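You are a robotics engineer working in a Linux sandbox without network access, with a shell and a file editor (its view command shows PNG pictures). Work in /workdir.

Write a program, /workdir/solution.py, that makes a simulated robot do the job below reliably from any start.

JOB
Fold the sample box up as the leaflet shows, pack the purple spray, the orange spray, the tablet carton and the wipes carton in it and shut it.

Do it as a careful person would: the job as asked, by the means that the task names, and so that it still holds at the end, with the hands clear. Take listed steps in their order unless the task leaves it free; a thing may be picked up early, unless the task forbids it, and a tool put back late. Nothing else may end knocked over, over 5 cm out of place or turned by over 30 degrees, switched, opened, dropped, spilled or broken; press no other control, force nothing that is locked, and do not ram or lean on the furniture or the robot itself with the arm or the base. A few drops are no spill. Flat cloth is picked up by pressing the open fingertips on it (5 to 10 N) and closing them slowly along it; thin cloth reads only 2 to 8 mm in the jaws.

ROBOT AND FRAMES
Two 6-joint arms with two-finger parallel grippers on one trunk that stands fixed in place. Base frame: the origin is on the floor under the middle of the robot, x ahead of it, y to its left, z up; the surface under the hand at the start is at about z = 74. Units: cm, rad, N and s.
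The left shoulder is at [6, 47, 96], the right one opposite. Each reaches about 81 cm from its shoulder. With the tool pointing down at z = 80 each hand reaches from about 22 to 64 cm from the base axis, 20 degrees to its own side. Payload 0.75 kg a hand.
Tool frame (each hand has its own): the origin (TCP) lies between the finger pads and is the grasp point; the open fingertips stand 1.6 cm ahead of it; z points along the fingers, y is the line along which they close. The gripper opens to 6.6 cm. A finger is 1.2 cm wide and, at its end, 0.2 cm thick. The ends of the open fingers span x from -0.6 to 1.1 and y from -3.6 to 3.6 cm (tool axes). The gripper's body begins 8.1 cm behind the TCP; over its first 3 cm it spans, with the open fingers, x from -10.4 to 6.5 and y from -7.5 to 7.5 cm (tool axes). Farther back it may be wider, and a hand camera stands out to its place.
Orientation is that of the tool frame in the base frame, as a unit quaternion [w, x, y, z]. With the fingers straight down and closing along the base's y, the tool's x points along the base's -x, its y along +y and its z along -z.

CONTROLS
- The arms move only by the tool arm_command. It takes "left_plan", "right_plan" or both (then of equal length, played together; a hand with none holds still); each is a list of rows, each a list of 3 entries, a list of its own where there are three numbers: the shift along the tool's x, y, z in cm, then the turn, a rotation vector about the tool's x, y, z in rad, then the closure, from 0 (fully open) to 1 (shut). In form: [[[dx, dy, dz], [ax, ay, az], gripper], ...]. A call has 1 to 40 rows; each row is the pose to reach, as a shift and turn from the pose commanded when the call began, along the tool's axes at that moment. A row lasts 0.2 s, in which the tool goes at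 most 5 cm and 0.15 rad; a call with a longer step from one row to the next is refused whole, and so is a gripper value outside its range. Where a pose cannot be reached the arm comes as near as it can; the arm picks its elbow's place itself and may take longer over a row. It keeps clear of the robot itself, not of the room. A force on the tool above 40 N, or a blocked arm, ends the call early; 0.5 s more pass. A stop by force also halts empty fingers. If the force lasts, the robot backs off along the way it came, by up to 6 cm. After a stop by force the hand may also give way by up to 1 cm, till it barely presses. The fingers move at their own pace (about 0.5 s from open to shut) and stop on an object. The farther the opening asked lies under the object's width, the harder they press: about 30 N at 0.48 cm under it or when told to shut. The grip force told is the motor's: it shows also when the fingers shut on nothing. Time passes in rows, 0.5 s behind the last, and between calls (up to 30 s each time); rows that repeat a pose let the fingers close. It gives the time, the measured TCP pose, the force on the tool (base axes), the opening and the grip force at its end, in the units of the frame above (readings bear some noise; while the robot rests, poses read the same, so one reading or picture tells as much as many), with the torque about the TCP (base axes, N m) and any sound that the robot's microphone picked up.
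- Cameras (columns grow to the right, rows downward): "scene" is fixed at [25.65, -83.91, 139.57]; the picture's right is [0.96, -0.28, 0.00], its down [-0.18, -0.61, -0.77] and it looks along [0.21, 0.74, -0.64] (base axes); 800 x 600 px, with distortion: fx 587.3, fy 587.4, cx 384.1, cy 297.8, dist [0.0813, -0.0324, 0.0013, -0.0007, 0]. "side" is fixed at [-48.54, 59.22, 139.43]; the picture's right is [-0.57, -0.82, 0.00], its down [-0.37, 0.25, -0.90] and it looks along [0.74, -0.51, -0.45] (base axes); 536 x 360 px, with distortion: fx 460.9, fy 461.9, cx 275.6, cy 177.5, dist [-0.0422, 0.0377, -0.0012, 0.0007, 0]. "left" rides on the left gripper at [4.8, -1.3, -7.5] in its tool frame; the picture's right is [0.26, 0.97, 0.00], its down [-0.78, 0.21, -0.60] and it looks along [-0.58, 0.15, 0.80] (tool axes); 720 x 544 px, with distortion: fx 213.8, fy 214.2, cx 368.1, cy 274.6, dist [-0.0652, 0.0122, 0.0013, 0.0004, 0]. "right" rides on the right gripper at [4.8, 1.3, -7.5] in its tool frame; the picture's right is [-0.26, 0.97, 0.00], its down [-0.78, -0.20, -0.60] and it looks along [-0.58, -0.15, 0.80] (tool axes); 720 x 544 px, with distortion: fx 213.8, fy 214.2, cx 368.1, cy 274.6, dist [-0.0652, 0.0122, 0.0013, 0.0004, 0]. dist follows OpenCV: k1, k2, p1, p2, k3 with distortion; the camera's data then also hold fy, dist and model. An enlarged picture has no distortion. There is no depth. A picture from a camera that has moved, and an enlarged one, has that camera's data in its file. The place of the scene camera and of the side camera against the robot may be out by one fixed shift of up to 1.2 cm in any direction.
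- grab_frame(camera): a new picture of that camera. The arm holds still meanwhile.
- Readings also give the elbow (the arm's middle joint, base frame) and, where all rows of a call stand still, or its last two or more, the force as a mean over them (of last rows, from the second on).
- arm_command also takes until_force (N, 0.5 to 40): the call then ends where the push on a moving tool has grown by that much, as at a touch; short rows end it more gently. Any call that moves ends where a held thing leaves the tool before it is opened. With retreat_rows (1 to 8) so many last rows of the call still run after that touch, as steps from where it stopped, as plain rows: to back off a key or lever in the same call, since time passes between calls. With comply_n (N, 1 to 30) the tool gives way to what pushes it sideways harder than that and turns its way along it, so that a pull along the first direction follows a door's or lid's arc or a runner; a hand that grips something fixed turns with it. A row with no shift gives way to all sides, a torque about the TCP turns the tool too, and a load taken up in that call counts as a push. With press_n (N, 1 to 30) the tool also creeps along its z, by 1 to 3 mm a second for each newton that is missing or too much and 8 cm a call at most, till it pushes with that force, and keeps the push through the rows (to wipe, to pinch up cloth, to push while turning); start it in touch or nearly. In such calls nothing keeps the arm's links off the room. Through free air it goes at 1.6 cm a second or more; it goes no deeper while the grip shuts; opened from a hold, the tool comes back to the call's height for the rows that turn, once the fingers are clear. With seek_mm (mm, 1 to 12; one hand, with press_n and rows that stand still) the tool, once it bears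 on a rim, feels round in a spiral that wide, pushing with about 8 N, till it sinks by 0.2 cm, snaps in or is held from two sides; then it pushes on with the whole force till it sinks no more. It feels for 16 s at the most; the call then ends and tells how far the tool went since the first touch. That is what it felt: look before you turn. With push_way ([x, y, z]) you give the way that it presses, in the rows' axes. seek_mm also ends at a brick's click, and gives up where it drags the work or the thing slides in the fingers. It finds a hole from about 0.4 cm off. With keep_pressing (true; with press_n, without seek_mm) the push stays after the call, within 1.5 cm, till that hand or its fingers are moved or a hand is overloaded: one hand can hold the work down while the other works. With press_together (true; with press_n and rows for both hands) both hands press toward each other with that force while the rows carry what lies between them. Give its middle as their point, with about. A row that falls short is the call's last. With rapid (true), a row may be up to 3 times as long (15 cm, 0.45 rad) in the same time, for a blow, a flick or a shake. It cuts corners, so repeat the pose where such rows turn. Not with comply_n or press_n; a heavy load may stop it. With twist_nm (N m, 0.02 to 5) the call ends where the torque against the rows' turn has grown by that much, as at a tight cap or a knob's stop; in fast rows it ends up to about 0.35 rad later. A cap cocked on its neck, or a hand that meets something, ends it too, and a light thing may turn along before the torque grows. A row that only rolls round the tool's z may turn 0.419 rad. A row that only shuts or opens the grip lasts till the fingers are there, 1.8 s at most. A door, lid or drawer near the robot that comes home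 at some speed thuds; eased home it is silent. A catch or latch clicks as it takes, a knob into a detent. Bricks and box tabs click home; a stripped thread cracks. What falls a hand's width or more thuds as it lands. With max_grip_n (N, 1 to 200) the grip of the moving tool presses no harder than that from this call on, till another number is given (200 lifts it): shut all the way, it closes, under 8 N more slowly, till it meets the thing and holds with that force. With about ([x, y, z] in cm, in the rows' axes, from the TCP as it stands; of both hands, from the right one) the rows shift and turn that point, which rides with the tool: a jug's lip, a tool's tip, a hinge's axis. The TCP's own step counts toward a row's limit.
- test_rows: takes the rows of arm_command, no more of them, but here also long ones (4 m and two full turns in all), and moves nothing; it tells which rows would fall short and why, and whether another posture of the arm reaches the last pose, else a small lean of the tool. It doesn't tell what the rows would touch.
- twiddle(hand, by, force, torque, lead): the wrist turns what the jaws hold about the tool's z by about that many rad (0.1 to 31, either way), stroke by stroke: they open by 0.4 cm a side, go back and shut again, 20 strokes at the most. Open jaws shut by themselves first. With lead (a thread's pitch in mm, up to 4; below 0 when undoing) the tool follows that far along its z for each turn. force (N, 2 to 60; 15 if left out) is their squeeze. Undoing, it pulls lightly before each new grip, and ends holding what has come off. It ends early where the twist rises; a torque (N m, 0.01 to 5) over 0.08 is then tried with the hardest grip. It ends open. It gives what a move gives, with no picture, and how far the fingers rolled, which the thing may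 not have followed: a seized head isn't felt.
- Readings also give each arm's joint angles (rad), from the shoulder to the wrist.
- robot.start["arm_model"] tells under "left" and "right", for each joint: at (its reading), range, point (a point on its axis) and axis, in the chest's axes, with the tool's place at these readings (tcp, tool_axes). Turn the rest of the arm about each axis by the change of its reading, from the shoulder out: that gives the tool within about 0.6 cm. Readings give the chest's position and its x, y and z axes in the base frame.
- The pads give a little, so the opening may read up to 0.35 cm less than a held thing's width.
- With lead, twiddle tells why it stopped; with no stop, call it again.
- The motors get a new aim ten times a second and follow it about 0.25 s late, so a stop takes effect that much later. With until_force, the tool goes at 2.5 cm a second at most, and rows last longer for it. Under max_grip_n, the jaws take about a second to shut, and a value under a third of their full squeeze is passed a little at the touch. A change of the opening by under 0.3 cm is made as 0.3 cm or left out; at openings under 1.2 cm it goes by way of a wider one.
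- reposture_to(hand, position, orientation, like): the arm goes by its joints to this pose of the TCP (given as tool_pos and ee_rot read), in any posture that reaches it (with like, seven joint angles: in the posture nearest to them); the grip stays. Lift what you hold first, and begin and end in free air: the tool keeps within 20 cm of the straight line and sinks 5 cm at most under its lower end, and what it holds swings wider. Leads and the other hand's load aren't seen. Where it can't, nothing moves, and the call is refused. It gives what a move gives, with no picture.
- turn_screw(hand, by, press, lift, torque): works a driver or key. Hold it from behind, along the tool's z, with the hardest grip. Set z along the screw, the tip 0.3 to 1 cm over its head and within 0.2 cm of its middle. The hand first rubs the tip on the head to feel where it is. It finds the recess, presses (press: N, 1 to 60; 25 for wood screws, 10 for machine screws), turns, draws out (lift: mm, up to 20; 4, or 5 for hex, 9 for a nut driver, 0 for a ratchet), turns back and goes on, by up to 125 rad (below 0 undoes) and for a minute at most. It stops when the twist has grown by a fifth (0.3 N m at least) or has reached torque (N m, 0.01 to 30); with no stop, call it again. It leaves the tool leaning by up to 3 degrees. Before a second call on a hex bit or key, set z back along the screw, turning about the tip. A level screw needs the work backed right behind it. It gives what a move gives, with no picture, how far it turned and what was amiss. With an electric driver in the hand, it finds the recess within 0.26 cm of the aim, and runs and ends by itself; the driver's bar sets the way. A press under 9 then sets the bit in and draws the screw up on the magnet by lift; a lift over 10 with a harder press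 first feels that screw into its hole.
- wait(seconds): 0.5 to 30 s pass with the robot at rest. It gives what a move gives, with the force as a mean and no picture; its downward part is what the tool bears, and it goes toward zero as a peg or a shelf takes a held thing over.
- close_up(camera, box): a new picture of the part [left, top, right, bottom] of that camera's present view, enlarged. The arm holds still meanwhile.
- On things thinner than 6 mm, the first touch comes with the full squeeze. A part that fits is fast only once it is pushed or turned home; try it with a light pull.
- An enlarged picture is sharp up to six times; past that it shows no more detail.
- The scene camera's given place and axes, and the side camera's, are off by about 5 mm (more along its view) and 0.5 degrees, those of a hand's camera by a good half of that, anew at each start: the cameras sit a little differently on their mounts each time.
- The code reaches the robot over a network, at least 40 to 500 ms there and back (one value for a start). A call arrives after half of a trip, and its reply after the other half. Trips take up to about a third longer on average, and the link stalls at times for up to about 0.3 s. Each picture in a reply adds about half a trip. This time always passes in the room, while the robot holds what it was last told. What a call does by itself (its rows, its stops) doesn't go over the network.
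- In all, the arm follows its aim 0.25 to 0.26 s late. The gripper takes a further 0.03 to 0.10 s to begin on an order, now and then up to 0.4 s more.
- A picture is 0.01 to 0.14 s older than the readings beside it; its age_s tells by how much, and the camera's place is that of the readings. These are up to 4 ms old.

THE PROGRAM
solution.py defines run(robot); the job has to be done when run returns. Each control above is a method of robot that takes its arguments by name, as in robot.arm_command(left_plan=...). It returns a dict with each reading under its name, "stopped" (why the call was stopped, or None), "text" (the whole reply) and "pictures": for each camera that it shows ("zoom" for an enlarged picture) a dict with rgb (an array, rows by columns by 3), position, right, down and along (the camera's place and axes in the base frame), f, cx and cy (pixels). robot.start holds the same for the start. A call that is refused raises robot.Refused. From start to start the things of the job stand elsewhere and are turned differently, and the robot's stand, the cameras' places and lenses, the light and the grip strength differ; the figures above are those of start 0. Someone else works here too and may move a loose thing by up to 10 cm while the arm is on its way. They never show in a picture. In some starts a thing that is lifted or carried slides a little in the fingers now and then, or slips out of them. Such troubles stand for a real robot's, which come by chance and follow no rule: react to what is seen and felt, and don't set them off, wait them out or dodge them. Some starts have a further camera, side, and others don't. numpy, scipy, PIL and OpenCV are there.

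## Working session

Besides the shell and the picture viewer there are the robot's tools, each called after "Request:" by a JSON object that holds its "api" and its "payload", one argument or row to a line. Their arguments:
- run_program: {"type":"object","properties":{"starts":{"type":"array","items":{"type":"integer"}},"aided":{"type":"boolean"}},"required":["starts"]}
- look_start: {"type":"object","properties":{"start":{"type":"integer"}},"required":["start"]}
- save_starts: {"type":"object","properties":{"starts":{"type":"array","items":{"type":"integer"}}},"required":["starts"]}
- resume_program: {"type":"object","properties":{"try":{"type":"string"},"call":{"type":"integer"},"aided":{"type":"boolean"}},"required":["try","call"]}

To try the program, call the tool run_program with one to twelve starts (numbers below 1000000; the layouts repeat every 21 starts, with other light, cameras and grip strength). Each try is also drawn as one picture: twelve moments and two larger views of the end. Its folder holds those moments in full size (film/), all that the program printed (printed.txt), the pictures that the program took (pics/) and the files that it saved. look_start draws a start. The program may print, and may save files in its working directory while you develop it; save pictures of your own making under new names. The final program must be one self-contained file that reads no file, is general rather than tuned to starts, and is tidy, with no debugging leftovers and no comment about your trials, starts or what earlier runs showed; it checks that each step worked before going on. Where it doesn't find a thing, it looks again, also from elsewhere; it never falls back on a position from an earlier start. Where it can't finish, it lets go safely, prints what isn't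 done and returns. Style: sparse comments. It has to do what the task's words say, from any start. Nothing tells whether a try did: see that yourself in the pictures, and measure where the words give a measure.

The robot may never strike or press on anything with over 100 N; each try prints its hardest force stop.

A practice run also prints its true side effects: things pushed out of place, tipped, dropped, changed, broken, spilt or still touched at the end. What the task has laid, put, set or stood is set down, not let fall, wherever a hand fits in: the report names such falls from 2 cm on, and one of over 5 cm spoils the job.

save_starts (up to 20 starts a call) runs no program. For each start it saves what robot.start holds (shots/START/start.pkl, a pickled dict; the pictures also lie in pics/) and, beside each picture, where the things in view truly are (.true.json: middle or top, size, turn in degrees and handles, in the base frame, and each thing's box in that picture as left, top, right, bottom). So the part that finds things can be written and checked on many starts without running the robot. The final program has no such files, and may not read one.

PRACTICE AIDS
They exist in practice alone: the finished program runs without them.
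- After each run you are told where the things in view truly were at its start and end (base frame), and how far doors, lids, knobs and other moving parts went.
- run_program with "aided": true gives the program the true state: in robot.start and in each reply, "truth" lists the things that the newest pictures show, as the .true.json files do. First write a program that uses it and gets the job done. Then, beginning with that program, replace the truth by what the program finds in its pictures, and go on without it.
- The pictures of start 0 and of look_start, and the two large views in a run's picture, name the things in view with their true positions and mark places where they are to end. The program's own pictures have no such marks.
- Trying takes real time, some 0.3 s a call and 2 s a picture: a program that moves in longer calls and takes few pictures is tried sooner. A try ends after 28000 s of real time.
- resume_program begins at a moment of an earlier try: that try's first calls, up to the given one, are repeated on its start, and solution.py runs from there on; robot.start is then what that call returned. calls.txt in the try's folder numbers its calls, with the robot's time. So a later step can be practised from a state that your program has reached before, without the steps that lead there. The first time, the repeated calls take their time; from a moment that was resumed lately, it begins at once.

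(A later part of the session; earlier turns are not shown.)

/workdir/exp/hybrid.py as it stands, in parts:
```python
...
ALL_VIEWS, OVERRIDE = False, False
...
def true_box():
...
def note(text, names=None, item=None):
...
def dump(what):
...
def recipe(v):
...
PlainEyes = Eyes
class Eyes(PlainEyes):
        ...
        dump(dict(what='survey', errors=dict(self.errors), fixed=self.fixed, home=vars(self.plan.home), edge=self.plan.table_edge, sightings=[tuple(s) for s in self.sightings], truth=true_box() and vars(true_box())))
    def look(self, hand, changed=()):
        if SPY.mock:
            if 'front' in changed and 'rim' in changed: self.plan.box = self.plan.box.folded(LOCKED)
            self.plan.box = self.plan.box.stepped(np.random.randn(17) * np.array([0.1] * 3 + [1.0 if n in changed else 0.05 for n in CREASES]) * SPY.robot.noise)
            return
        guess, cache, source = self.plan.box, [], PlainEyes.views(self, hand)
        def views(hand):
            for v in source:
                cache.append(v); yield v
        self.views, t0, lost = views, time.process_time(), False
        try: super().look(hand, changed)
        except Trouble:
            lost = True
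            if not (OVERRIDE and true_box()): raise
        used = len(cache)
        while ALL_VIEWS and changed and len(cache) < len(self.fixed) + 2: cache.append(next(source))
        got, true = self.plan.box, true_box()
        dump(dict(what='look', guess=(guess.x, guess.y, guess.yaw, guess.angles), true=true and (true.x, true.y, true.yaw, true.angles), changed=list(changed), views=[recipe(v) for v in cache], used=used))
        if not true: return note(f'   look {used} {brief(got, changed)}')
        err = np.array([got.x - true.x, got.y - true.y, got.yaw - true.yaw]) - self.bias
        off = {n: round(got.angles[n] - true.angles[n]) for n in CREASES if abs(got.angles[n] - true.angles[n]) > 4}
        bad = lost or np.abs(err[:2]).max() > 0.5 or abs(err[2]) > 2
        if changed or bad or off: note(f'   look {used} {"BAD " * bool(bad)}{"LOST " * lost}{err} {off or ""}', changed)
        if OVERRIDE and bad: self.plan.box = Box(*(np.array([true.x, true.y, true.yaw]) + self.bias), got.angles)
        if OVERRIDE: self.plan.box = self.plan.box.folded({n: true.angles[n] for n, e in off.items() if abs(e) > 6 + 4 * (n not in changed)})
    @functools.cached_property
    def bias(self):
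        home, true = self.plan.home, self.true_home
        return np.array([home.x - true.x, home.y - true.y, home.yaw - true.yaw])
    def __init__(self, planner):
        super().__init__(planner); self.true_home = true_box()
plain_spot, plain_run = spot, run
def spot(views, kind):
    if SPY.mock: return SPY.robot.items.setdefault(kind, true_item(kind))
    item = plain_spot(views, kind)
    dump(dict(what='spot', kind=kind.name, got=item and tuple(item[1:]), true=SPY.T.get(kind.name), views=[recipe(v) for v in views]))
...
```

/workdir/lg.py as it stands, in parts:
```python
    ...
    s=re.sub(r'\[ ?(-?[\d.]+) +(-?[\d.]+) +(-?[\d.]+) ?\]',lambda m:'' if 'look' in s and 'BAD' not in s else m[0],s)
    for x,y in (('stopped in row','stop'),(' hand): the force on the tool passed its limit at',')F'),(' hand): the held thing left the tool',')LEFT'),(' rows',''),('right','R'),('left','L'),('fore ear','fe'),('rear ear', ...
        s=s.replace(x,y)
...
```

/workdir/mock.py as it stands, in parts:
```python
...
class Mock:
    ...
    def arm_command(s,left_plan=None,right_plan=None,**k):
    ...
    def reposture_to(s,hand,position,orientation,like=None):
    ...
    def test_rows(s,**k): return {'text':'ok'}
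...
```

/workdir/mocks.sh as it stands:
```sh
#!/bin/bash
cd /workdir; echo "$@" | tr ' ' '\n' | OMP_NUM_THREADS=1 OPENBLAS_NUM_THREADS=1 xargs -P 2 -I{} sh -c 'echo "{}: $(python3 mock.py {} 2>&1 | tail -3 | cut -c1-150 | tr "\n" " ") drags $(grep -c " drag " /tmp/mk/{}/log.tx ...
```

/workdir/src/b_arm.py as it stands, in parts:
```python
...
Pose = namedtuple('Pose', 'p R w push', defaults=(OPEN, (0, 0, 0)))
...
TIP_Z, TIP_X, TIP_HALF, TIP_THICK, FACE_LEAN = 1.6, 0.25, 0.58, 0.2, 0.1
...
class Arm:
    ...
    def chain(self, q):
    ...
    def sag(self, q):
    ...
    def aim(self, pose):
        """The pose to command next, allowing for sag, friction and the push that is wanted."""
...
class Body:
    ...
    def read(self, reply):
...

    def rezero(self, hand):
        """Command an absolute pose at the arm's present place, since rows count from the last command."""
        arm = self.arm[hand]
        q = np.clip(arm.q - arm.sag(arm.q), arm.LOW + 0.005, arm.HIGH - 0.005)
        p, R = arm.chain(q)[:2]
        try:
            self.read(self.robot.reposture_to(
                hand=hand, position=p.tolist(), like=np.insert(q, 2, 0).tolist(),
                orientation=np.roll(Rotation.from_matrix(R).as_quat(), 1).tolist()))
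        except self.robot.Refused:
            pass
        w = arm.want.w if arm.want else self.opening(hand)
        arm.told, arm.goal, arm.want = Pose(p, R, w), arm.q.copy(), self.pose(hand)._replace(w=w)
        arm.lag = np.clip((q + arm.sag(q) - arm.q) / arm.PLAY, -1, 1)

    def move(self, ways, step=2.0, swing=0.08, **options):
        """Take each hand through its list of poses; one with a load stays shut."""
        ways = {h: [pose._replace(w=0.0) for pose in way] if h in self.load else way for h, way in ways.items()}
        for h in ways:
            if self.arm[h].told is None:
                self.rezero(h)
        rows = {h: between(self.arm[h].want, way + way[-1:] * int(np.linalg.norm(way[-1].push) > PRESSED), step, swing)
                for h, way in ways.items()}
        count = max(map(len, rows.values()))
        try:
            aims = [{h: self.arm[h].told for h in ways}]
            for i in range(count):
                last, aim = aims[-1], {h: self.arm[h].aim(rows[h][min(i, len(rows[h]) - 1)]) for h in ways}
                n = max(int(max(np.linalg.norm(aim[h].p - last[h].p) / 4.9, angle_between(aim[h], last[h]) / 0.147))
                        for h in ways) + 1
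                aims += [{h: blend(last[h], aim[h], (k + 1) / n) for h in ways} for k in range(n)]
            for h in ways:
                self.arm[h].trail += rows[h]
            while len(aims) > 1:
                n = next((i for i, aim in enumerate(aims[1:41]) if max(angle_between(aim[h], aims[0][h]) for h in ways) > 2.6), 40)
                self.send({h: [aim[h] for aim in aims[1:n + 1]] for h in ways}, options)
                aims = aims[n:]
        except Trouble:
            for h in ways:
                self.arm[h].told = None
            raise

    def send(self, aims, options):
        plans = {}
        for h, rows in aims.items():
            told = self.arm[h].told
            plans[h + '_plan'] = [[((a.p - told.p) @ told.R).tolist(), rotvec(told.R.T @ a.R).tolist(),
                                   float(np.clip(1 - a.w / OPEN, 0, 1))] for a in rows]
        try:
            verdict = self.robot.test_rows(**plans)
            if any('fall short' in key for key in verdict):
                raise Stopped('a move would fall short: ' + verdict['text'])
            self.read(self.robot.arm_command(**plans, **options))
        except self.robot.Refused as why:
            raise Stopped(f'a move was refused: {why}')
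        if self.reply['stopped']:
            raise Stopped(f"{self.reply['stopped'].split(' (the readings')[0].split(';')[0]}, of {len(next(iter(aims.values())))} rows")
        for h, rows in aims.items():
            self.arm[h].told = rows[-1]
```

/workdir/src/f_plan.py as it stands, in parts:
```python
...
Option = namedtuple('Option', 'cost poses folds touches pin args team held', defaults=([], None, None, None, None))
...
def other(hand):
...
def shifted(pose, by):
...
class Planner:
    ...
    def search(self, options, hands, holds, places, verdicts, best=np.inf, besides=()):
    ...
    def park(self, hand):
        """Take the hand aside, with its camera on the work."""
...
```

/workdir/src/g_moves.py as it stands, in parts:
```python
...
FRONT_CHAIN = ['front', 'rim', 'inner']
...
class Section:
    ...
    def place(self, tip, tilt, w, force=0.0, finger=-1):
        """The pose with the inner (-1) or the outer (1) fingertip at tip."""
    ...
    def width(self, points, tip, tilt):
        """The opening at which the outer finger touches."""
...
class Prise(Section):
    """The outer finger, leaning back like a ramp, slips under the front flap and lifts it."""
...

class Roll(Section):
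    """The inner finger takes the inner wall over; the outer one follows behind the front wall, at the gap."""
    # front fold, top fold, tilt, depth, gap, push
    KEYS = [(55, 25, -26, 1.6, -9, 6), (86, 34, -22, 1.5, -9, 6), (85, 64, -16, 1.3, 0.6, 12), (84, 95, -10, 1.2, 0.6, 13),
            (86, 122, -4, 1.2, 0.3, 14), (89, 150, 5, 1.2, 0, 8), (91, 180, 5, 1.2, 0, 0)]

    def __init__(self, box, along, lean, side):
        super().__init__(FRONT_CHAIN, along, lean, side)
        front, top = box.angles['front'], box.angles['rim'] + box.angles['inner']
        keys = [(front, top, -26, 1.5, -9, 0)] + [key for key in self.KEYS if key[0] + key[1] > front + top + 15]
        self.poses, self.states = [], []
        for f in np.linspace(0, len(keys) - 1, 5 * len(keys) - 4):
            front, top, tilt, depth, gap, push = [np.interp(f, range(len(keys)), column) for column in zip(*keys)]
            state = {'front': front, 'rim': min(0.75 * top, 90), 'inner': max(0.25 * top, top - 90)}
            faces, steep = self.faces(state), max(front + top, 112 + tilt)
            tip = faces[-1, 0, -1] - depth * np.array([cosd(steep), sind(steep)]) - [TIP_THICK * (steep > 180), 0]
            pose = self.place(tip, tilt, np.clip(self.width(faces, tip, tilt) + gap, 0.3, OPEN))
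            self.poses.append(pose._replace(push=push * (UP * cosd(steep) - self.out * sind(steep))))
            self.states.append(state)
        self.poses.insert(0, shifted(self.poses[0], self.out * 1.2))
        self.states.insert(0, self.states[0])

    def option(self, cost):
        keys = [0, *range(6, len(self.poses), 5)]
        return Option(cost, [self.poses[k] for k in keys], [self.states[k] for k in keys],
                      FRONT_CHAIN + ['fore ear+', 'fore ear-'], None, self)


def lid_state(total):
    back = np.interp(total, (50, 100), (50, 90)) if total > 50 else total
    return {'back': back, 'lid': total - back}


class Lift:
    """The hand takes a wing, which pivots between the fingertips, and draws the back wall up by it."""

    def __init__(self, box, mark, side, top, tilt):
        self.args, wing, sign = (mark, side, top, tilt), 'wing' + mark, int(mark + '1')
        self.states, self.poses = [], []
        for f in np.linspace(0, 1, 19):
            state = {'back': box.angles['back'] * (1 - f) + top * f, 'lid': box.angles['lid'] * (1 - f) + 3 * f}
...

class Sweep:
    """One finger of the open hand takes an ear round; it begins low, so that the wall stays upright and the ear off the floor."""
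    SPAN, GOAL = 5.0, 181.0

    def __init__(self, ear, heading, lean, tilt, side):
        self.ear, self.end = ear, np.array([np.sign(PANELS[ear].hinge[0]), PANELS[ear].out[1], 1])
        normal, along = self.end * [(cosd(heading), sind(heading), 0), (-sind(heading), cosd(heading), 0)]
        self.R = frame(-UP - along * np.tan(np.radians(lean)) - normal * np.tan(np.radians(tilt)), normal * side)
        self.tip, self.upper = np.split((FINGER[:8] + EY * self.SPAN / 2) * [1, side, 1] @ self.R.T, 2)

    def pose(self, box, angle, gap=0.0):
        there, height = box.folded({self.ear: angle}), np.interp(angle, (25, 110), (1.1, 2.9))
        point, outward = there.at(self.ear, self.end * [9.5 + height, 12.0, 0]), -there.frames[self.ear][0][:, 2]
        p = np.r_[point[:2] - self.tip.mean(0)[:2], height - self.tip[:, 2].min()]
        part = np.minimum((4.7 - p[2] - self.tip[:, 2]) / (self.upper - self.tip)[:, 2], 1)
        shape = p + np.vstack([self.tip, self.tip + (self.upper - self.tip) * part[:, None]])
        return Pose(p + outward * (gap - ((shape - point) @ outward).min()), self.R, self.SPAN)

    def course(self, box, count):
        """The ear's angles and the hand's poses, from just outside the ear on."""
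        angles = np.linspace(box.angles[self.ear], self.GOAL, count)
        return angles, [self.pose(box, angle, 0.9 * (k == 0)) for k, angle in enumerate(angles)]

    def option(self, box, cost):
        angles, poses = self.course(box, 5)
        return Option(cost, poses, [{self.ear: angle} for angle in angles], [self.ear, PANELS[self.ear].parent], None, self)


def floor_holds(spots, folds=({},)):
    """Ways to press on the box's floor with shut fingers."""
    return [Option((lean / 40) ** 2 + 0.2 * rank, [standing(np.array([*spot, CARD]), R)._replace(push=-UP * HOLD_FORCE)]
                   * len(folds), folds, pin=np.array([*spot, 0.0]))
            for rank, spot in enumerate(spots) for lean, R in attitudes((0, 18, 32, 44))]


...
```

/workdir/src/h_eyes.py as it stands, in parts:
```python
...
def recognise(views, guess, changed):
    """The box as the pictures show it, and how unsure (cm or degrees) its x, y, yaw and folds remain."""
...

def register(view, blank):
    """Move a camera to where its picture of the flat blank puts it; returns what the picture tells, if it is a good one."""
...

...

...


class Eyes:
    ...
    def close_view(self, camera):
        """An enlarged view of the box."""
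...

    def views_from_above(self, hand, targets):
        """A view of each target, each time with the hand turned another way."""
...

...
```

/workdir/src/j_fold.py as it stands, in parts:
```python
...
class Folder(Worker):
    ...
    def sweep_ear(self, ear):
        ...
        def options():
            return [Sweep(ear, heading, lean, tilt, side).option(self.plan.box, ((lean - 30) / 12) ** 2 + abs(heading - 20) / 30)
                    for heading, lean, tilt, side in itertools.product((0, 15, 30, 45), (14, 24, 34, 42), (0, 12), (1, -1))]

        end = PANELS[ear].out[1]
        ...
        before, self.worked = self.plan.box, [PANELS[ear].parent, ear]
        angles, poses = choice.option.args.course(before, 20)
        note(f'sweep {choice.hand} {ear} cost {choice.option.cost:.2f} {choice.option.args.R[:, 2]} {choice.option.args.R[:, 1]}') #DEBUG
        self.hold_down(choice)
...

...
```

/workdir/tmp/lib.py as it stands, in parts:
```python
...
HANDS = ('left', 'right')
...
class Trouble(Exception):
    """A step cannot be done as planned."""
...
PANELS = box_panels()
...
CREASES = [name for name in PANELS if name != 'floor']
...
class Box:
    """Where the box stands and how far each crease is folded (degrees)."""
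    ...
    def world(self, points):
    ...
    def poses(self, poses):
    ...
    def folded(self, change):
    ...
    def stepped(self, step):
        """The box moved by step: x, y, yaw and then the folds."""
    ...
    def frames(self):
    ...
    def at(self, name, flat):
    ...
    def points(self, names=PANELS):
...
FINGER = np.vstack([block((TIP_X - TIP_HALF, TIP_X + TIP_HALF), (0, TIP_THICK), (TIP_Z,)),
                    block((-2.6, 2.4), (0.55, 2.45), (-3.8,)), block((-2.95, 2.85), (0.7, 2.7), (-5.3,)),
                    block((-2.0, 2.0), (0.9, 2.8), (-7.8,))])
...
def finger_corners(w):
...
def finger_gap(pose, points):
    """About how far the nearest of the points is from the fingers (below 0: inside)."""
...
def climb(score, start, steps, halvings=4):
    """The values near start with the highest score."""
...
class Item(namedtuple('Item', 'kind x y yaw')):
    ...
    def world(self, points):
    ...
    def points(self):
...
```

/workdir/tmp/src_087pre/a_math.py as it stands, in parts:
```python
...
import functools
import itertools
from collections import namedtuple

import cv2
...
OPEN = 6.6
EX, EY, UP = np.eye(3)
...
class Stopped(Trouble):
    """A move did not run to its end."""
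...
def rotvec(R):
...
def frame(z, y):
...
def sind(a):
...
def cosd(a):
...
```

```bash
cd /workdir; cp -r src tmp/src_094; python3 - <<'EOF'
import re
def sub(path, old, new):
    s = open(path).read(); assert s.count(old) == 1, (path, old, s.count(old)); open(path, 'w').write(s.replace(old, new))

# ---- sweep
s = open('src/g_moves.py').read()
a, b = s.index('class Sweep:'), s.index('def floor_holds')
s = s[:a] + '''class Sweep:
    """One finger of the open hand takes an ear round; it begins low, so that the wall stays upright and the ear off the floor."""
    GOAL, TOP = 181.0, 4.7

    def __init__(self, ear, heading, lean, tilt, side):
        self.ear, self.end = ear, np.array([np.sign(PANELS[ear].hinge[0]), PANELS[ear].out[1], 1])
        self.heading, self.slant, self.side = heading, np.tan(np.radians([tilt, lean])), side

    def pose(self, box, angle, gap=0.0):
        heading, w = self.heading + min(angle, 0), np.interp(angle, (0, 60), (OPEN, 4.4))
        across = self.end * [(cosd(heading), sind(heading), 0), (-sind(heading), cosd(heading), 0)]
        R = frame(-UP - self.slant @ across, across[0] * self.side)
        tip, upper = np.split((FINGER[:8] + EY * w / 2) * [1, self.side, 1] @ R.T, 2)
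        there, height = box.folded({self.ear: angle}), np.interp(angle, (25, 110), (1.1, 2.9))
        point, outward = there.at(self.ear, self.end * [9.5 + height, 12.0, 0]), -there.frames[self.ear][0][:, 2]
        p = np.r_[point[:2] - tip.mean(0)[:2], height - tip[:, 2].min()]
        part = np.minimum((self.TOP - p[2] - tip[:, 2]) / (upper - tip)[:, 2], 1)
        shape = p + np.vstack([tip, tip + (upper - tip) * part[:, None], tip + UP * (self.TOP - height) * bool(gap)])
        return Pose(p + outward * (gap - ((shape - point) @ outward).min()), R, w)

    def course(self, box, count):
        """The ear's angles and the hand's poses, from just outside the ear on."""
        angles = np.linspace(box.angles[self.ear], self.GOAL, count)
        return angles, [self.pose(box, angle, 0.9 * (k == 0)) for k, angle in enumerate(angles)]

    def options(self, box, cost):
        (angles, poses), touches = self.course(box, 6), [self.ear, PANELS[self.ear].parent]
        gap = min(finger_gap(shifted(poses[0], UP * height), box.points(touches)) for height in (0, 1.8, 3.6))
        return [Option(cost, poses, [{self.ear: angle} for angle in angles], touches, None, self)] * bool(gap > 0.6)


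''' + s[b:]
a, b = s.index('class Roll(Section):'), s.index('def lid_state')
s = s[:a] + '''class Roll(Section):
    """The inner finger takes the inner wall over; the outer one follows behind the front wall, at the gap."""
    # front fold, top fold, tilt, depth, gap, least opening, push
    KEYS = [(55, 25, -26, 1.6, -9, 0.3, 6), (86, 34, -24, 1.5, -9, 4.7, 6), (85, 64, -22, 1.3, 0.6, 6.0, 12),
            (84, 95, -16, 1.2, 0.6, 4.7, 13), (86, 122, -4, 1.2, 0.3, 0.3, 14), (89, 150, 5, 1.2, 0, 0.3, 8), (91, 180, 5, 1.2, 0, 0.3, 0)]

    def __init__(self, box, along, lean, side):
        super().__init__(FRONT_CHAIN, along, lean, side)
        front, top = box.angles['front'], box.angles['rim'] + box.angles['inner']
        if top < 68:
            keys = [(front, top, -26, 1.5, -9, 0.3, 0)] + [key for key in self.KEYS if key[0] + key[1] > front + top + 15]
            self.states = [self.state(front, top)]
            self.poses = [shifted(self.over(*keys[0]), self.out * 1.2)]
        else:
            keys = [(86, min(top, 140), -28, 1.3, 0.6, 4.4, 0)] + [key for key in self.KEYS if key[1] > min(top, 140) + 5]
            self.states = [self.state(a, top) for a in (front, *np.linspace(front, 86, 5))]
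            self.poses = [self.behind(state, 1.5 * (k == 0)) for k, state in enumerate(self.states)]
        for f in np.linspace(0, len(keys) - 1, 5 * len(keys) - 4):
            key = [np.interp(f, range(len(keys)), column) for column in zip(*keys)]
            self.poses.append(self.over(*key))
            self.states.append(self.state(*key[:2]))

    @staticmethod
    def state(front, top):
        return {'front': front, 'rim': min(0.75 * top, 90), 'inner': max(0.25 * top, top - 90)}

    def over(self, front, top, tilt, depth, gap, least, push):
        faces, steep = self.faces(self.state(front, top)), max(front + top, 112 + tilt)
        tip = faces[-1, 0, -1] - depth * np.array([cosd(steep), sind(steep)]) - [TIP_THICK * (steep > 180), 0]
        pose = self.place(tip, tilt, np.clip(self.width(faces, tip, tilt) + gap, least, OPEN))
        return pose._replace(push=push * (UP * cosd(steep) - self.out * sind(steep)))

    def behind(self, state, gap):
        """A top that is bent over already gives no hold, so the outer finger raises the wall."""
        steep = max(state['front'], Prise.RAMP)
        tip = self.faces(state)[0, 0, -1] - 1.2 * np.array([cosd(steep), sind(steep)]) + [0.16 + gap, -0.13]
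        return self.place(tip, Prise.TILT, OPEN, finger=1)

    def option(self, cost):
        keys = [0, *range(6, len(self.poses), 5)]
        return Option(cost, [self.poses[k] for k in keys], [self.states[k] for k in keys],
                      FRONT_CHAIN + ['fore ear+', 'fore ear-'], None, self)


''' + s[b:]
open('src/g_moves.py', 'w').write(s)

sub('src/j_fold.py', '''            return [Sweep(ear, heading, lean, tilt, side).option(self.plan.box, ((lean - 30) / 12) ** 2 + abs(heading - 20) / 30)
                    for heading, lean, tilt, side in itertools.product((0, 15, 30, 45), (14, 24, 34, 42), (0, 12), (1, -1))]
''', '''            return [option for heading, lean, tilt, side in itertools.product((0, 15, 30, 45), (14, 24, 34, 42), (0, 12), (1, -1))
                    for option in Sweep(ear, heading, lean, tilt, side).options(self.plan.box, ((lean - 30) / 12) ** 2 + abs(heading - 20) / 30)]
''')
sub('src/j_fold.py', '''{choice.option.args.R[:, 2]} {choice.option.args.R[:, 1]}')''', '''h{choice.option.args.heading} {np.degrees(np.arctan(choice.option.args.slant))}', [ear, PANELS[ear].parent])''')
sub('src/j_fold.py', "choice.option.args.course(before, 20)", "choice.option.args.course(before, 22)")

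# ---- resume after 'left the tool'
sub('src/a_math.py', 'import itertools\n', 'import itertools\nimport re\n')
sub('src/b_arm.py', '''    def rezero(self, hand):
        """Command an absolute pose at the arm's present place, since rows count from the last command."""
        arm = self.arm[hand]
        q = np.clip(arm.q - arm.sag(arm.q), arm.LOW + 0.005, arm.HIGH - 0.005)
        p, R = arm.chain(q)[:2]
        try:
            self.read(self.robot.reposture_to(
                hand=hand, position=p.tolist(), like=np.insert(q, 2, 0).tolist(),
                orientation=np.roll(Rotation.from_matrix(R).as_quat(), 1).tolist()))
        except self.robot.Refused:
            pass
''', '''    def command(self, hand, p, R):
        self.read(self.robot.reposture_to(hand=hand, position=p.tolist(), like=np.insert(self.arm[hand].q, 2, 0).tolist(),
                                          orientation=np.roll(Rotation.from_matrix(R).as_quat(), 1).tolist()))

    def rezero(self, hand):
        """Command an absolute pose at the arm's present place, since rows count from the last command."""
        arm = self.arm[hand]
        q = np.clip(arm.q - arm.sag(arm.q), arm.LOW + 0.005, arm.HIGH - 0.005)
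        p, R = arm.chain(q)[:2]
        try:
            self.command(hand, p, R)
        except self.robot.Refused:
            pass
''')
sub('src/b_arm.py', '''                self.send({h: [aim[h] for aim in aims[1:n + 1]] for h in ways}, options)
                aims = aims[n:]
''', '''                aims = aims[self.send({h: [aim[h] for aim in aims[1:n + 1]] for h in ways}, options):]
''')
s = open('src/b_arm.py').read()
a = s.index('    def send(self, aims, options):')
s = s[:a] + '''    def send(self, aims, options):
        """Play rows in one call; returns how many of them are done."""
        plans, done = {}, min(map(len, aims.values()))
        for h, rows in aims.items():
            told = self.arm[h].told
            plans[h + '_plan'] = [[((a.p - told.p) @ told.R).tolist(), rotvec(told.R.T @ a.R).tolist(),
                                   float(np.clip(1 - a.w / OPEN, 0, 1))] for a in rows]
        try:
            verdict = self.robot.test_rows(**plans)
            if any('fall short' in key for key in verdict):
                raise Stopped('a move would fall short: ' + verdict['text'])
            self.read(self.robot.arm_command(**plans, **options))
            if why := self.reply['stopped']:
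                # card that shifts between the fingers ends a call as if it were dropped
                shifted_in = re.search(r'row (\\d+).*left the tool', why)
                if self.load or not shifted_in:
                    raise Stopped(why.split(' (the readings')[0].split(';')[0]
                                  + f', of {done}' #DEBUG
                                  )
                done = min(int(shifted_in[1]), done)
                note(f'   resent {done}') #DEBUG
                for h, rows in aims.items():
                    self.command(h, *rows[done - 1][:2])
        except self.robot.Refused as why:
            raise Stopped(f'a move was refused: {why}')
        for h, rows in aims.items():
            self.arm[h].told = rows[done - 1]
        return done
'''
open('src/b_arm.py', 'w').write(s)
EOF
cat b.sh lib.sh; ./lib.sh; cat > tmp/rollchk.py <<'EOF'
from tmp.lib import *
import matplotlib; matplotlib.use('Agg')
EOF
python3 -c "import matplotlib" ; echo $?
```

```text
#!/bin/bash
cd /workdir; cat src/[a-z]_*.py exp/hybrid.py "$@" > solution.py
#!/bin/bash
cd /workdir; cat src/[a-z]_*.py exp/truth_eyes.py > tmp/lib.py; echo "def note(*a,**k): pass" >> tmp/lib.py
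1Traceback (most recent call last):
  File "<string>", line 1, in <module>
    import matplotlib
ModuleNotFoundError: No module named 'matplotlib'
```

```bash
cd /workdir; cat > tmp/rollchk.py <<'EOF'
from tmp.lib import *
def draw(box, ks):
    r = Roll(box, 0, 0, 1); tiles = []
    for k in ks:
        k = min(k, len(r.poses) - 1)
        im = np.full((260, 240, 3), 255, 'u1'); px = lambda s, h: (int(130 + 14 * s), int(245 - 14 * h))
        f = r.faces(r.states[k])
        for panel in f:
            for face in panel: cv2.line(im, px(*face[0]), px(*face[-1]), (0, 90, 180), 1)
        cv2.line(im, px(-9, 0), px(9, 0), (0, 0, 0))
        pose = r.poses[k]
        for part in np.split(finger_corners(pose.w), 2):
            P = part @ pose.R.T + pose.p - r.foot
            cv2.polylines(im, [cv2.convexHull(np.array([px(p @ r.out, p[2]) for p in P]))], True, (60, 60, 60))
        s = r.states[k]; cv2.putText(im, f"{k}: f{s['front']:.0f} t{s['rim']+s['inner']:.0f} w{pose.w:.1f}", (4, 14), 0, 0.45, (0, 0, 200))
        tiles.append(im)
    return np.hstack(tiles)
b = Box(0, 0, 0)
rows = [draw(b.folded({'front': 26, 'rim': 1, 'inner': 1}), [1, 6, 9, 11, 14, 16]), draw(b.folded({'front': 26, 'rim': 1, 'inner': 1}), [18, 21, 23, 26, 31, 36]),
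        draw(b.folded({'front': 45, 'rim': 55, 'inner': 60}), [0, 1, 3, 5, 6, 11]), draw(b.folded({'front': 19, 'rim': 60, 'inner': 10}), [0, 1, 3, 5, 6, 11])]
cv2.imwrite('tmp/rollchk.png', np.vstack(rows))
EOF
PYTHONPATH=$PYTHONPATH:. python3 tmp/rollchk.py
```

```text
(no output)
```

View /workdir/tmp/rollchk.png

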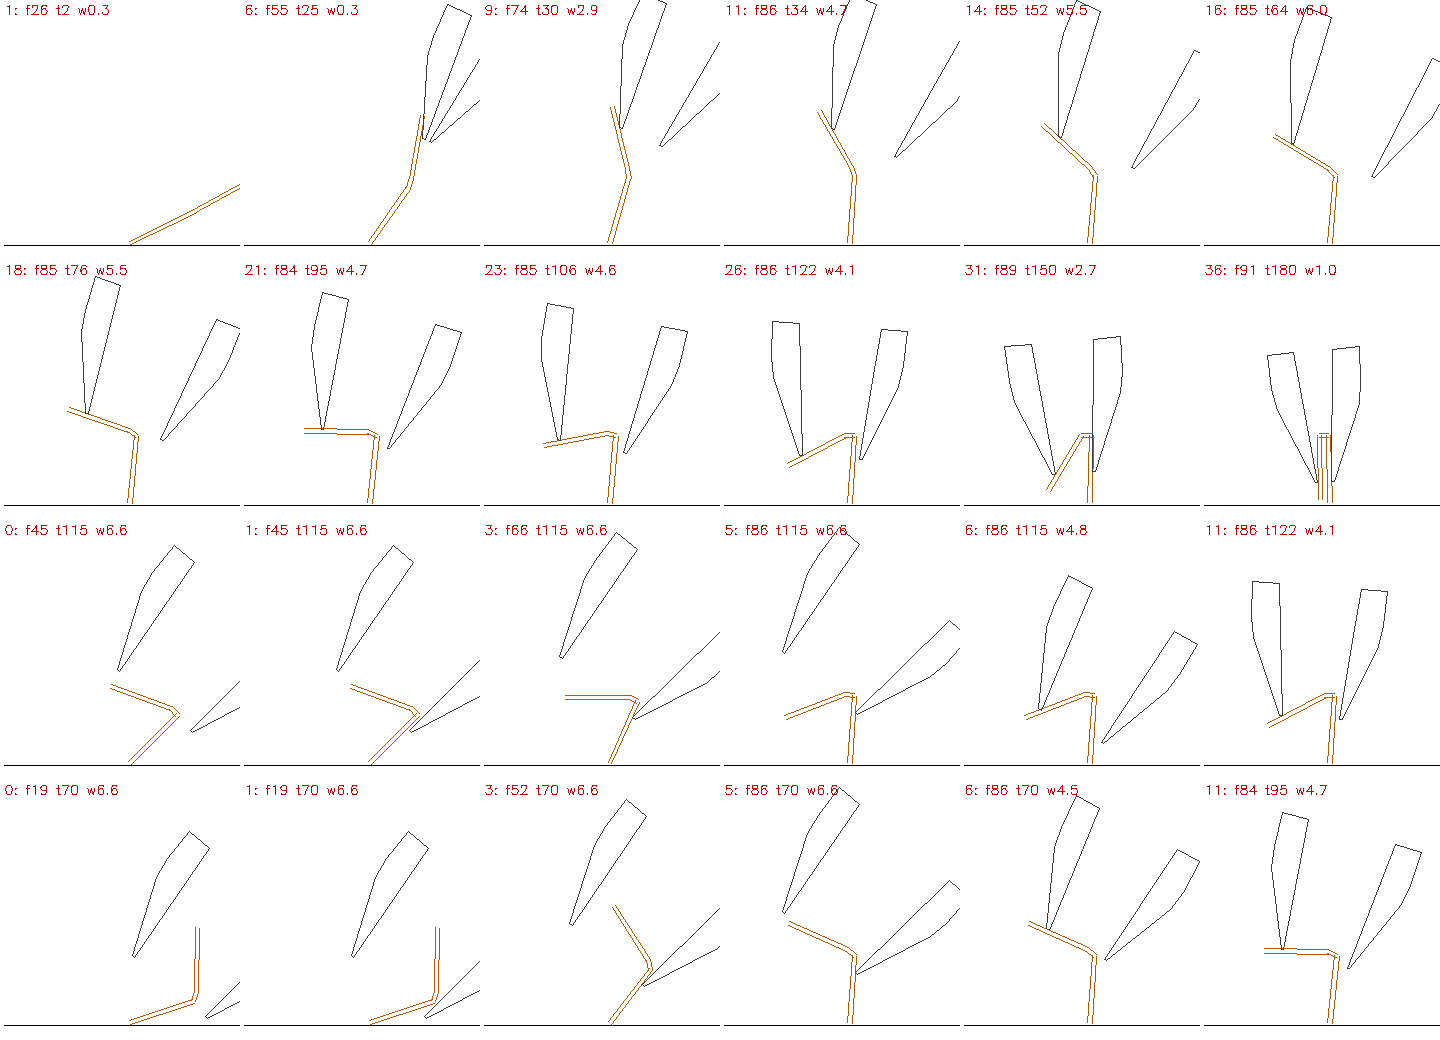

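```bash
cd /workdir; python3 - <<'EOF'
def sub(path, old, new):
    s = open(path).read(); assert s.count(old) == 1, (path, old, s.count(old)); open(path, 'w').write(s.replace(old, new))
sub('src/g_moves.py', '''            keys = [(86, min(top, 140), -28, 1.3, 0.6, 4.4, 0)] + [key for key in self.KEYS if key[1] > min(top, 140) + 5]
''', '''            top = min(top, 140)
            keys = [(86, top, np.interp(top, (68, 122), (-34, -10)), 1.2, 0.2, 0.3, 0)] + [key for key in self.KEYS if key[1] > top + 5]
''')
sub('src/g_moves.py', "keys = [0, *range(6, len(self.poses), 5)]", "keys = [0, 5, *range(6, len(self.poses), 5)]")
sub('src/h_eyes.py', '''def register(view, blank):''', '''def cast_about(views, guess, changed):
    """A fresh guess for a box that is far from where it was expected, or folded quite otherwise."""
    def cover(box):
        return sum(view.cover(box) * (np.linalg.norm(view.t - guess.origin) / view.f[0]) ** 2 for view in views)

    def moved(box):
        steps = itertools.product(range(-12, 13, 3), range(-12, 13, 3), range(-45, 46, 15))
        step = climb(lambda step: cover(box.stepped(step)), max(steps, key=lambda step: cover(box.stepped(step))), np.diag([2, 2, 8]), 2)[0]
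        return box.stepped(step)

    def refolded(box):
        for name in changed:
            names = [name] + [PANELS[name].parent] * (PANELS[name].parent in changed)
            box = max([box] + [box.folded(dict(zip(names, angles))) for angles in itertools.product(range(0, 106, 15), repeat=len(names))],
                      key=cover)
        return box

    return max((refolded(moved(guess)), moved(refolded(guess))), key=cover)


def register(view, blank):''')
s = open('src/h_eyes.py').read()
a, b = s.index('    def look(self, hand, changed=()):'), s.index('    def views_from_above')
s = s[:a] + '''    def look(self, hand, changed=()):
        """Find the box anew, with more cameras and from elsewhere if need be; changed names creases that have been worked."""
        needed = np.array([0.15, 0.15, 0.8] + [{'rim': 99, 'inner': 12}.get(name, 2.0) if name in changed else 99 for name in CREASES])
        guess = self.plan.box
        for afresh in (False, True):
            views = []
            for view in self.fresh_views(hand) if afresh else self.views(hand):
                views.append(view)
                if len(views) < (len(self.fixed) + 2 if afresh else 1 + bool(changed)):
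                    continue
                if afresh:
                    guess = cast_about(views, self.plan.box, changed)
                box, doubt = recognise(views, guess, changed)
                if (doubt < needed * (1 + 2 * (len(views) > len(self.fixed) + 1))).all():
                    self.plan.box = box
                    return
        if (doubt > 3 * needed)[:3].any():
            raise Trouble('the box cannot be made out')
        self.plan.box = box

    def views(self, hand):
        view = self.view(hand)
        view.slack = (0.06, 0.002)
        yield view
        for camera in [*self.fixed, other(hand)]:
            yield self.close_view(camera)
        yield from self.views_from_above(hand, [self.plan.box.world((0, y, 0)) for y in (2, -10)])

    def fresh_views(self, hand):
        for one in (hand, other(hand)):
            self.plan.park(one)
        yield from (self.view(camera) for camera in (*self.fixed, *HANDS))
        yield from self.views_from_above(hand, [self.plan.box.world((0, y, 0)) for y in (2, -10)])

''' + s[b:]
open('src/h_eyes.py', 'w').write(s)

s = open('exp/hybrid.py').read()
a, b = s.index("        guess, cache, source = self.plan.box"), s.index("        if not true: return note")
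s = s[:a] + '''        guess, cache, lost = self.plan.box, [], None
        def tap(source):
            def views(hand):
                for v in source(self, hand):
                    cache.append(v); yield v
            return views
        self.views, self.fresh_views = tap(PlainEyes.views), tap(PlainEyes.fresh_views)
        try: super().look(hand, changed)
        except Trouble as why: lost = why
        used = len(cache)
        got, true = self.plan.box, true_box()
        dump(dict(what='look', guess=(guess.x, guess.y, guess.yaw, guess.angles), true=true and (true.x, true.y, true.yaw, true.angles), changed=list(changed), views=[recipe(v) for v in cache], used=used))
        if lost:
            note(f'   look {used} LOST', changed); raise lost
''' + s[b:]
s = s.replace('{"LOST " * lost}', '').replace('bad = lost or ', 'bad = ')
s = '\n'.join(l for l in s.split('\n') if 'if OVERRIDE' not in l)
open('exp/hybrid.py', 'w').write(s)
EOF
./lib.sh; ./b.sh; python3 lg.py 094_start19 1630 | cut -c1-900; python3 lg.py 094_start14 1640 | cut -c1-900; tail -22 runs/094_start19/calls.txt | cut -c1-130
```

```text
; check wipes carton True [-3.48 1.97 0.3 ] 90 err -0.2,-0.1,-1 true 27.4,2.4,75.3,103 tilt 0 ; check purple spray True [-0.3 -5.58 0.3 ] -177 err -0.3,-0.3,2 true 32.3,-4.1,75.9,193 tilt 90 ; check orange spray True [-1.66 -2.6 0.3 ] -0 err -0.0,-0.1,-1 true 30.0,-1.7,75.8,13 tilt 90 ; check tablet carton True [3.79 2.93 0.3 ] 1 err -0.2,-0.2,0 true 34.3,5.0,75.4,13 tilt 0 ; check wipes carton True [-3.51 1.94 0.3 ] 90 err -0.2,-0.1,-0 true 27.4,2.4,75.3,103 tilt 0 ; lk1 {'fe+': -5,'fe-': -5} (31.2,1.5,12)
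1650 push 0 -45 12 -46 (31.2,1.5,12) back25 lid-1 flap57 re+90 re-86 w+88 w-90 ; mL-0.06 ; ajar (31.2,1.4,12) back90 lid60 flap57 w+88 w-90 ; caught (31.2,1.5,12) back90 lid62 flap58 ; tuck [-0. 0. 0.] (31.2,1.5,12) back90 lid67 flap102 ; tuck [-0. 0. -0.09] (31.2,1.5,12) back90 lid77 flap104 ; !! stop 4 (L)LEFT,of 7 ; !! the box cannot be made out; not done: shutting it
; lk1 {'i': 4,'fe+': -5} (33.5,-1.6,0)
1644 put [3.69 2.01 0.3 ] 0 cost 1.3 op 5.9 err 0.1,0.5,0 true 37.1,-0.2,81.5,-180 tilt 1 ; down -0.02 op 5.94 err 0.2,0.6,0 true 37.0,-0.3,75.3,180 tilt 0 ; check wipes carton True [3.53 1.15 0.3 ] -2 err 0.1,-0.3,-2 true 37.0,-0.3,75.3,180 tilt 0 ; check purple spray True [-0.29 -6.31 0.3 ] -176 err -0.1,-0.4,4 true 33.4,-7.6,75.9,181 tilt 90 ; check orange spray True [-1.97 -2.54 0.3 ] -2 err 0.2,-0.3,-0 true 31.4,-4.0,75.9,-1 tilt 90 ; check tablet carton True [-3.47 3.33 0.3 ] 93 err 0.1,-0.3,3 true 30.0,1.9,75.4,-90 tilt 0 ; check wipes carton True [3.55 1.18 0.3 ] -2 err 0.1,-0.2,-2 true 37.0,-0.3,75.3,180 tilt 0 ; lk1 {'i': 7,'fe+': -5} (33.5,-1.7,0)
1672 push 0 -55 0 -46 (33.5,-1.7,0) back26 lid-1 flap57 re+90 re-86 w+92 w-87 ; mL0.01 ; ajar (33.7,-1.9,0) back90 lid62 flap57 w+92 w-88 ; caught (33.7,-1.8,0) back90 lid63 flap58 ; tuck [0. 0. 0.] (33.6,-1.6,0) back90 lid67 flap106 ; tuck [ 0. 0. -0.08] (33.6,-1.5,0) back90 lid78 flap105 ; rolled (33.6,-1.5,0) back89 lid88 flap92 ; pressed (33.6,-1.5,0) back88 lid94 flap86 w+92 w-88 ; lk2 {'rim': -5,'i': 7,'fe+': -5} (33.6,-1.6,0) lid94 ; !! the box is folded,packed and shut
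1683 2210.1 s close_up
1684 2213.5 s close_up
1685 2219.0 s reposture_to
1686 2219.2 s test_rows
1687 2222.0 s arm_command
1688 2222.3 s grab_frame
1689 2228.2 s reposture_to
1690 2228.5 s test_rows
1691 2231.3 s arm_command
1692 2232.3 s reposture_to
1693 2232.5 s test_rows
1694 2235.9 s arm_command
1695 2236.2 s grab_frame
1696 2243.5 s reposture_to
1697 2243.8 s test_rows
1698 2244.9 s arm_command
1699 2245.9 s reposture_to
1700 2246.1 s test_rows
1701 2247.3 s arm_command
1702 2248.3 s reposture_to
1703 2248.6 s test_rows
1704 2253.8 s arm_command
```

```bash
cd /workdir; python3 lg.py 094_start11 150 900 | cut -c1-420; (time ./mocks.sh 0 1 2 3 4 5 6 7 8 9 10 11 12 13 14 15 16 17 18 19) 2>&1 | cut -c1-150
```

```text
150 drag R to (31.1,-16.3,35) (32.2,-15.1,39) s+0 s-0
157 S R s+ (0,-12,-1) p43 k30 ; m0.01 ; op 5.89(5.98) 7N (31.8,-15.5,40) s+42 ; lk2 (31.6,-15.6,40) s+18
182 S R s+ (3,24,1) p66 k28 ; m-0.04 ; op 4.84(4.99) 6N (31.6,-15.6,40) s+68 ; lk3 (31.6,-15.7,40) s+33
208 S R s+ (3,-24,-1) p82 k28 ; m-0.08 ; op 3.71(4.46) 0N (31.6,-15.7,40) s+94 ; lk2 (30.6,-16.8,40) s+49 ; m0.04
242 drag R to (32.7,-13.8,40) (32.7,-13.7,39) s+49 s-0
249 S R s+ (3,-12,-1) p149 k29 ; m-0.00 ; op 1.25(1.18) 8N (32.7,-13.6,39) s+140 ; lk2 (32.7,-13.7,39) s+77 fe+0 re+0
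274 S R s+ (3,-12,-1) p165 k27 ; m-0.01 ; op 1.36(1.09) 18N (32.6,-13.8,39) s+161 ; lk4 (32.8,-13.7,39) s+90 fe+-40 re+-40
301 S R s- (-5.5,0,-1) p44 k34 ; m-0.04 ; op 4.6(5.97) 0N (33.6,-12.9,39) s-12 ; lk2 (33.8,-12.8,39) s-12
326 S R s- (-5.5,0,1) p59 k34 ; m0.05 ; op 5.19(5.14) 3N (33.9,-12.7,39) s-59 ; lk2 {'fe-': 11} (33.9,-12.6,39) s-27 ; lk1 {'fe-': 11} (33.9,-12.6,39)
351 S R s- (-3,0,-1) p82 k34 ; m0.06 ; op 4.64(4.50) 5N (34.2,-12.4,39) s-72 ; lk2 {'fe-': 21} (35.4,-11.6,37) s-33 ; lk1 {'fe-': 21} (35.4,-11.6,37)
376 S R s- (-3,0,1) p90 k33 ; m0.07 ; op 3.59(4.18) 0N (35.5,-11.5,37) s-94 ; lk2 {'fe-': 21} (36.8,-10.7,36) s-48 ; lk1 {'fe-': 21} (36.8,-10.7,36) ; lk2 {'fe-': 21} (32.9,-16.4,36) s+88
409 drag R to (32.7,-16.9,36) (32.9,-16.4,36) s+88 s-44 ; lk1 {'fe-': 21} (32.9,-16.4,36)
416 S R s- (-3,-12,-1) p149 k34 ; m0.00 ; !! stop 22 (R)F 40 N,of 23 ; lk5 (34.5,-15.1,36) s-37 fe--34 re-0
447 S R s- (-3,0,-1) p99 k34 ; m0.00 ; op 4.8(3.73) 6N (34.6,-14.6,38) s-78 ; lk2 (36.3,-14.0,35) s-42
473 S R s- (0,-24,1) p126 k34 ; m0.03 ; op 1.72(2.10) 0N (36.4,-13.9,35) s-128 ; lk2 (36.5,-13.7,35) s-68 ; lk2 (36.2,-13.5,1) s+89
508 drag R to (36.5,-13.8,0) (36.2,-13.5,1) s+89 s-68
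515 S R s- (-5.5,0,-1) p161 k33 ; m0.06 ; op 1.4(1.26) 9N (36.0,-13.3,2) s-151 ; lk4 (35.9,-13.6,2) s-84 fe--33 re--16
542 S R s- (-5.5,0,-1) p165 k32 ; m0.02 ; op 1.17(1.09) 9N (35.9,-13.5,2) s-157 ; lk4 (35.6,-13.8,2) s-90 fe--33 re--30 ; lk2 (33.5,-10.4,2) s+90
575 drag R to (33.6,-10.9,2) (33.5,-10.4,2) s+90 s-90
592 sweep L fe+ cost 0.28 [-0.03 -0.58 -0.82] [ 0.98 0.16 -0.14] ; m-0.04 ; bent (33.4,-10.3,3) s+94 fe+25 ; lk2 (32.3,-10.1,15) s+90 fe+5 ; !! the box has slid while the fe+ was folded
639 sweep L fe+ cost 0.42 [-0.08 -0.44 -0.9 ] [-0.97 -0.18 0.17] ; m-0.06 ; bent (32.3,-10.1,15) s+82 fe+172 ; lk2 {'fe-': -14} (32.4,-10.1,15) s+82 fe+92 ; lk1 {'fe-': -13} (32.4,-10.1,15) ; lk2 {'fe-': -12} (38.3,-12.7,0) s+88
677 drag R to (38.5,-13.3,0) (38.3,-12.7,0) s+88 s-90
690 sweep L fe- cost 0.28 [-0.14 -0.54 -0.83] [-0.97 0.26 -0. ] ; m-0.05 ; bent (40.3,-13.8,-11) s-90 fe--13 ; lk2 (40.1,-13.4,-11) s-90 fe--13 ; !! the box has slid while the fe- was folded
730 sweep L fe- cost 0.28 [ 0.03 -0.58 -0.82] [-0.98 0.16 -0.14] ; m-0.06 ; bent (40.2,-13.3,-11) s-80 fe-165 ; lk2 (40.2,-13.3,-11) s-80 fe-89
763 sweep R re+ cost 0.28 [-0.03 0.58 -0.82] [ 0.98 -0.16 -0.14] ; mL-0.04 ; bent (39.1,-11.4,-25) s+90 re+55 ; lk3 (38.3,-11.5,-28) s+90 re+52 ; !! the box has slid while the re+ was folded
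806 sweep R re+ cost 0.78 [-0.17 0.55 -0.82] [ 0.98 0.1 -0.14] ; mL-0.05 ; bent (38.3,-11.6,-28) s+82 re+156 ; lk2 (38.3,-11.5,-28) s+76 re+86 ; lk2 (38.3,-10.8,0) s+89
846 drag R to (38.5,-11.7,0) (38.3,-10.8,0) s+89 s-80
864 sweep R re- cost 0.44 [-0.28 0.48 -0.83] [-0.87 -0.5 0. ] ; mL-0.15 ; !! stop 4 (R)F 40 N,of 4 ; lk2 (38.5,-11.1,-1) s-91 re--31
895 sweep R re- cost 0.28 [-0.14 0.54 -0.83] [-0.97 -0.26 -0. ] ; mL-0.06
1: the box is folded, packed and shut mock ok 1353.7999999999988 526  drags 5 puts 4 !! 1
0: the box is folded, packed and shut mock ok 1319.3999999999974 509  drags 4 puts 5 !! 1
2: the box is folded, packed and shut mock ok 1368.3999999999985 519  drags 6 puts 4 !! 1
3: the box is folded, packed and shut mock ok 1408.1999999999982 539  drags 8 puts 4 !! 1
4: the box is folded, packed and shut mock ok 1314.599999999998 513  drags 4 puts 4 !! 1
5: the box is folded, packed and shut mock ok 1431.199999999998 553  drags 7 puts 4 !! 1
6: the box is folded, packed and shut mock ok 1455.7999999999995 547  drags 7 puts 5 !! 1
7: the box is folded, packed and shut mock ok 1298.3999999999978 504  drags 4 puts 4 !! 1
8: the box is folded, packed and shut mock ok 1258.9999999999975 485  drags 3 puts 4 !! 1
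9: the box is folded, packed and shut mock ok 1249.9999999999977 483  drags 2 puts 4 !! 1
10: the box is folded, packed and shut mock ok 1307.999999999998 508  drags 5 puts 4 !! 1
11: the box is folded, packed and shut mock ok 1313.7999999999988 516  drags 6 puts 4 !! 1
12: the box is folded, packed and shut mock ok 1241.3999999999976 485  drags 3 puts 4 !! 1
13: the box is folded, packed and shut mock ok 1362.599999999998 521  drags 5 puts 4 !! 1
14: the box is folded, packed and shut mock ok 1315.399999999998 501  drags 4 puts 4 !! 1
16: the box is folded, packed and shut mock ok 1324.3999999999978 510  drags 5 puts 4 !! 1
15: the box is folded, packed and shut mock ok 1381.599999999999 524  drags 5 puts 4 !! 1
17: the box is folded, packed and shut mock ok 1292.9999999999982 496  drags 3 puts 4 !! 1
18: the box is folded, packed and shut mock ok 1326.7999999999984 512  drags 4 puts 4 !! 1
19: the box is folded, packed and shut mock ok 1329.5999999999985 510  drags 6 puts 4 !! 1

real	3m28.468s
user	6m38.025s
sys	0m1.207s
```

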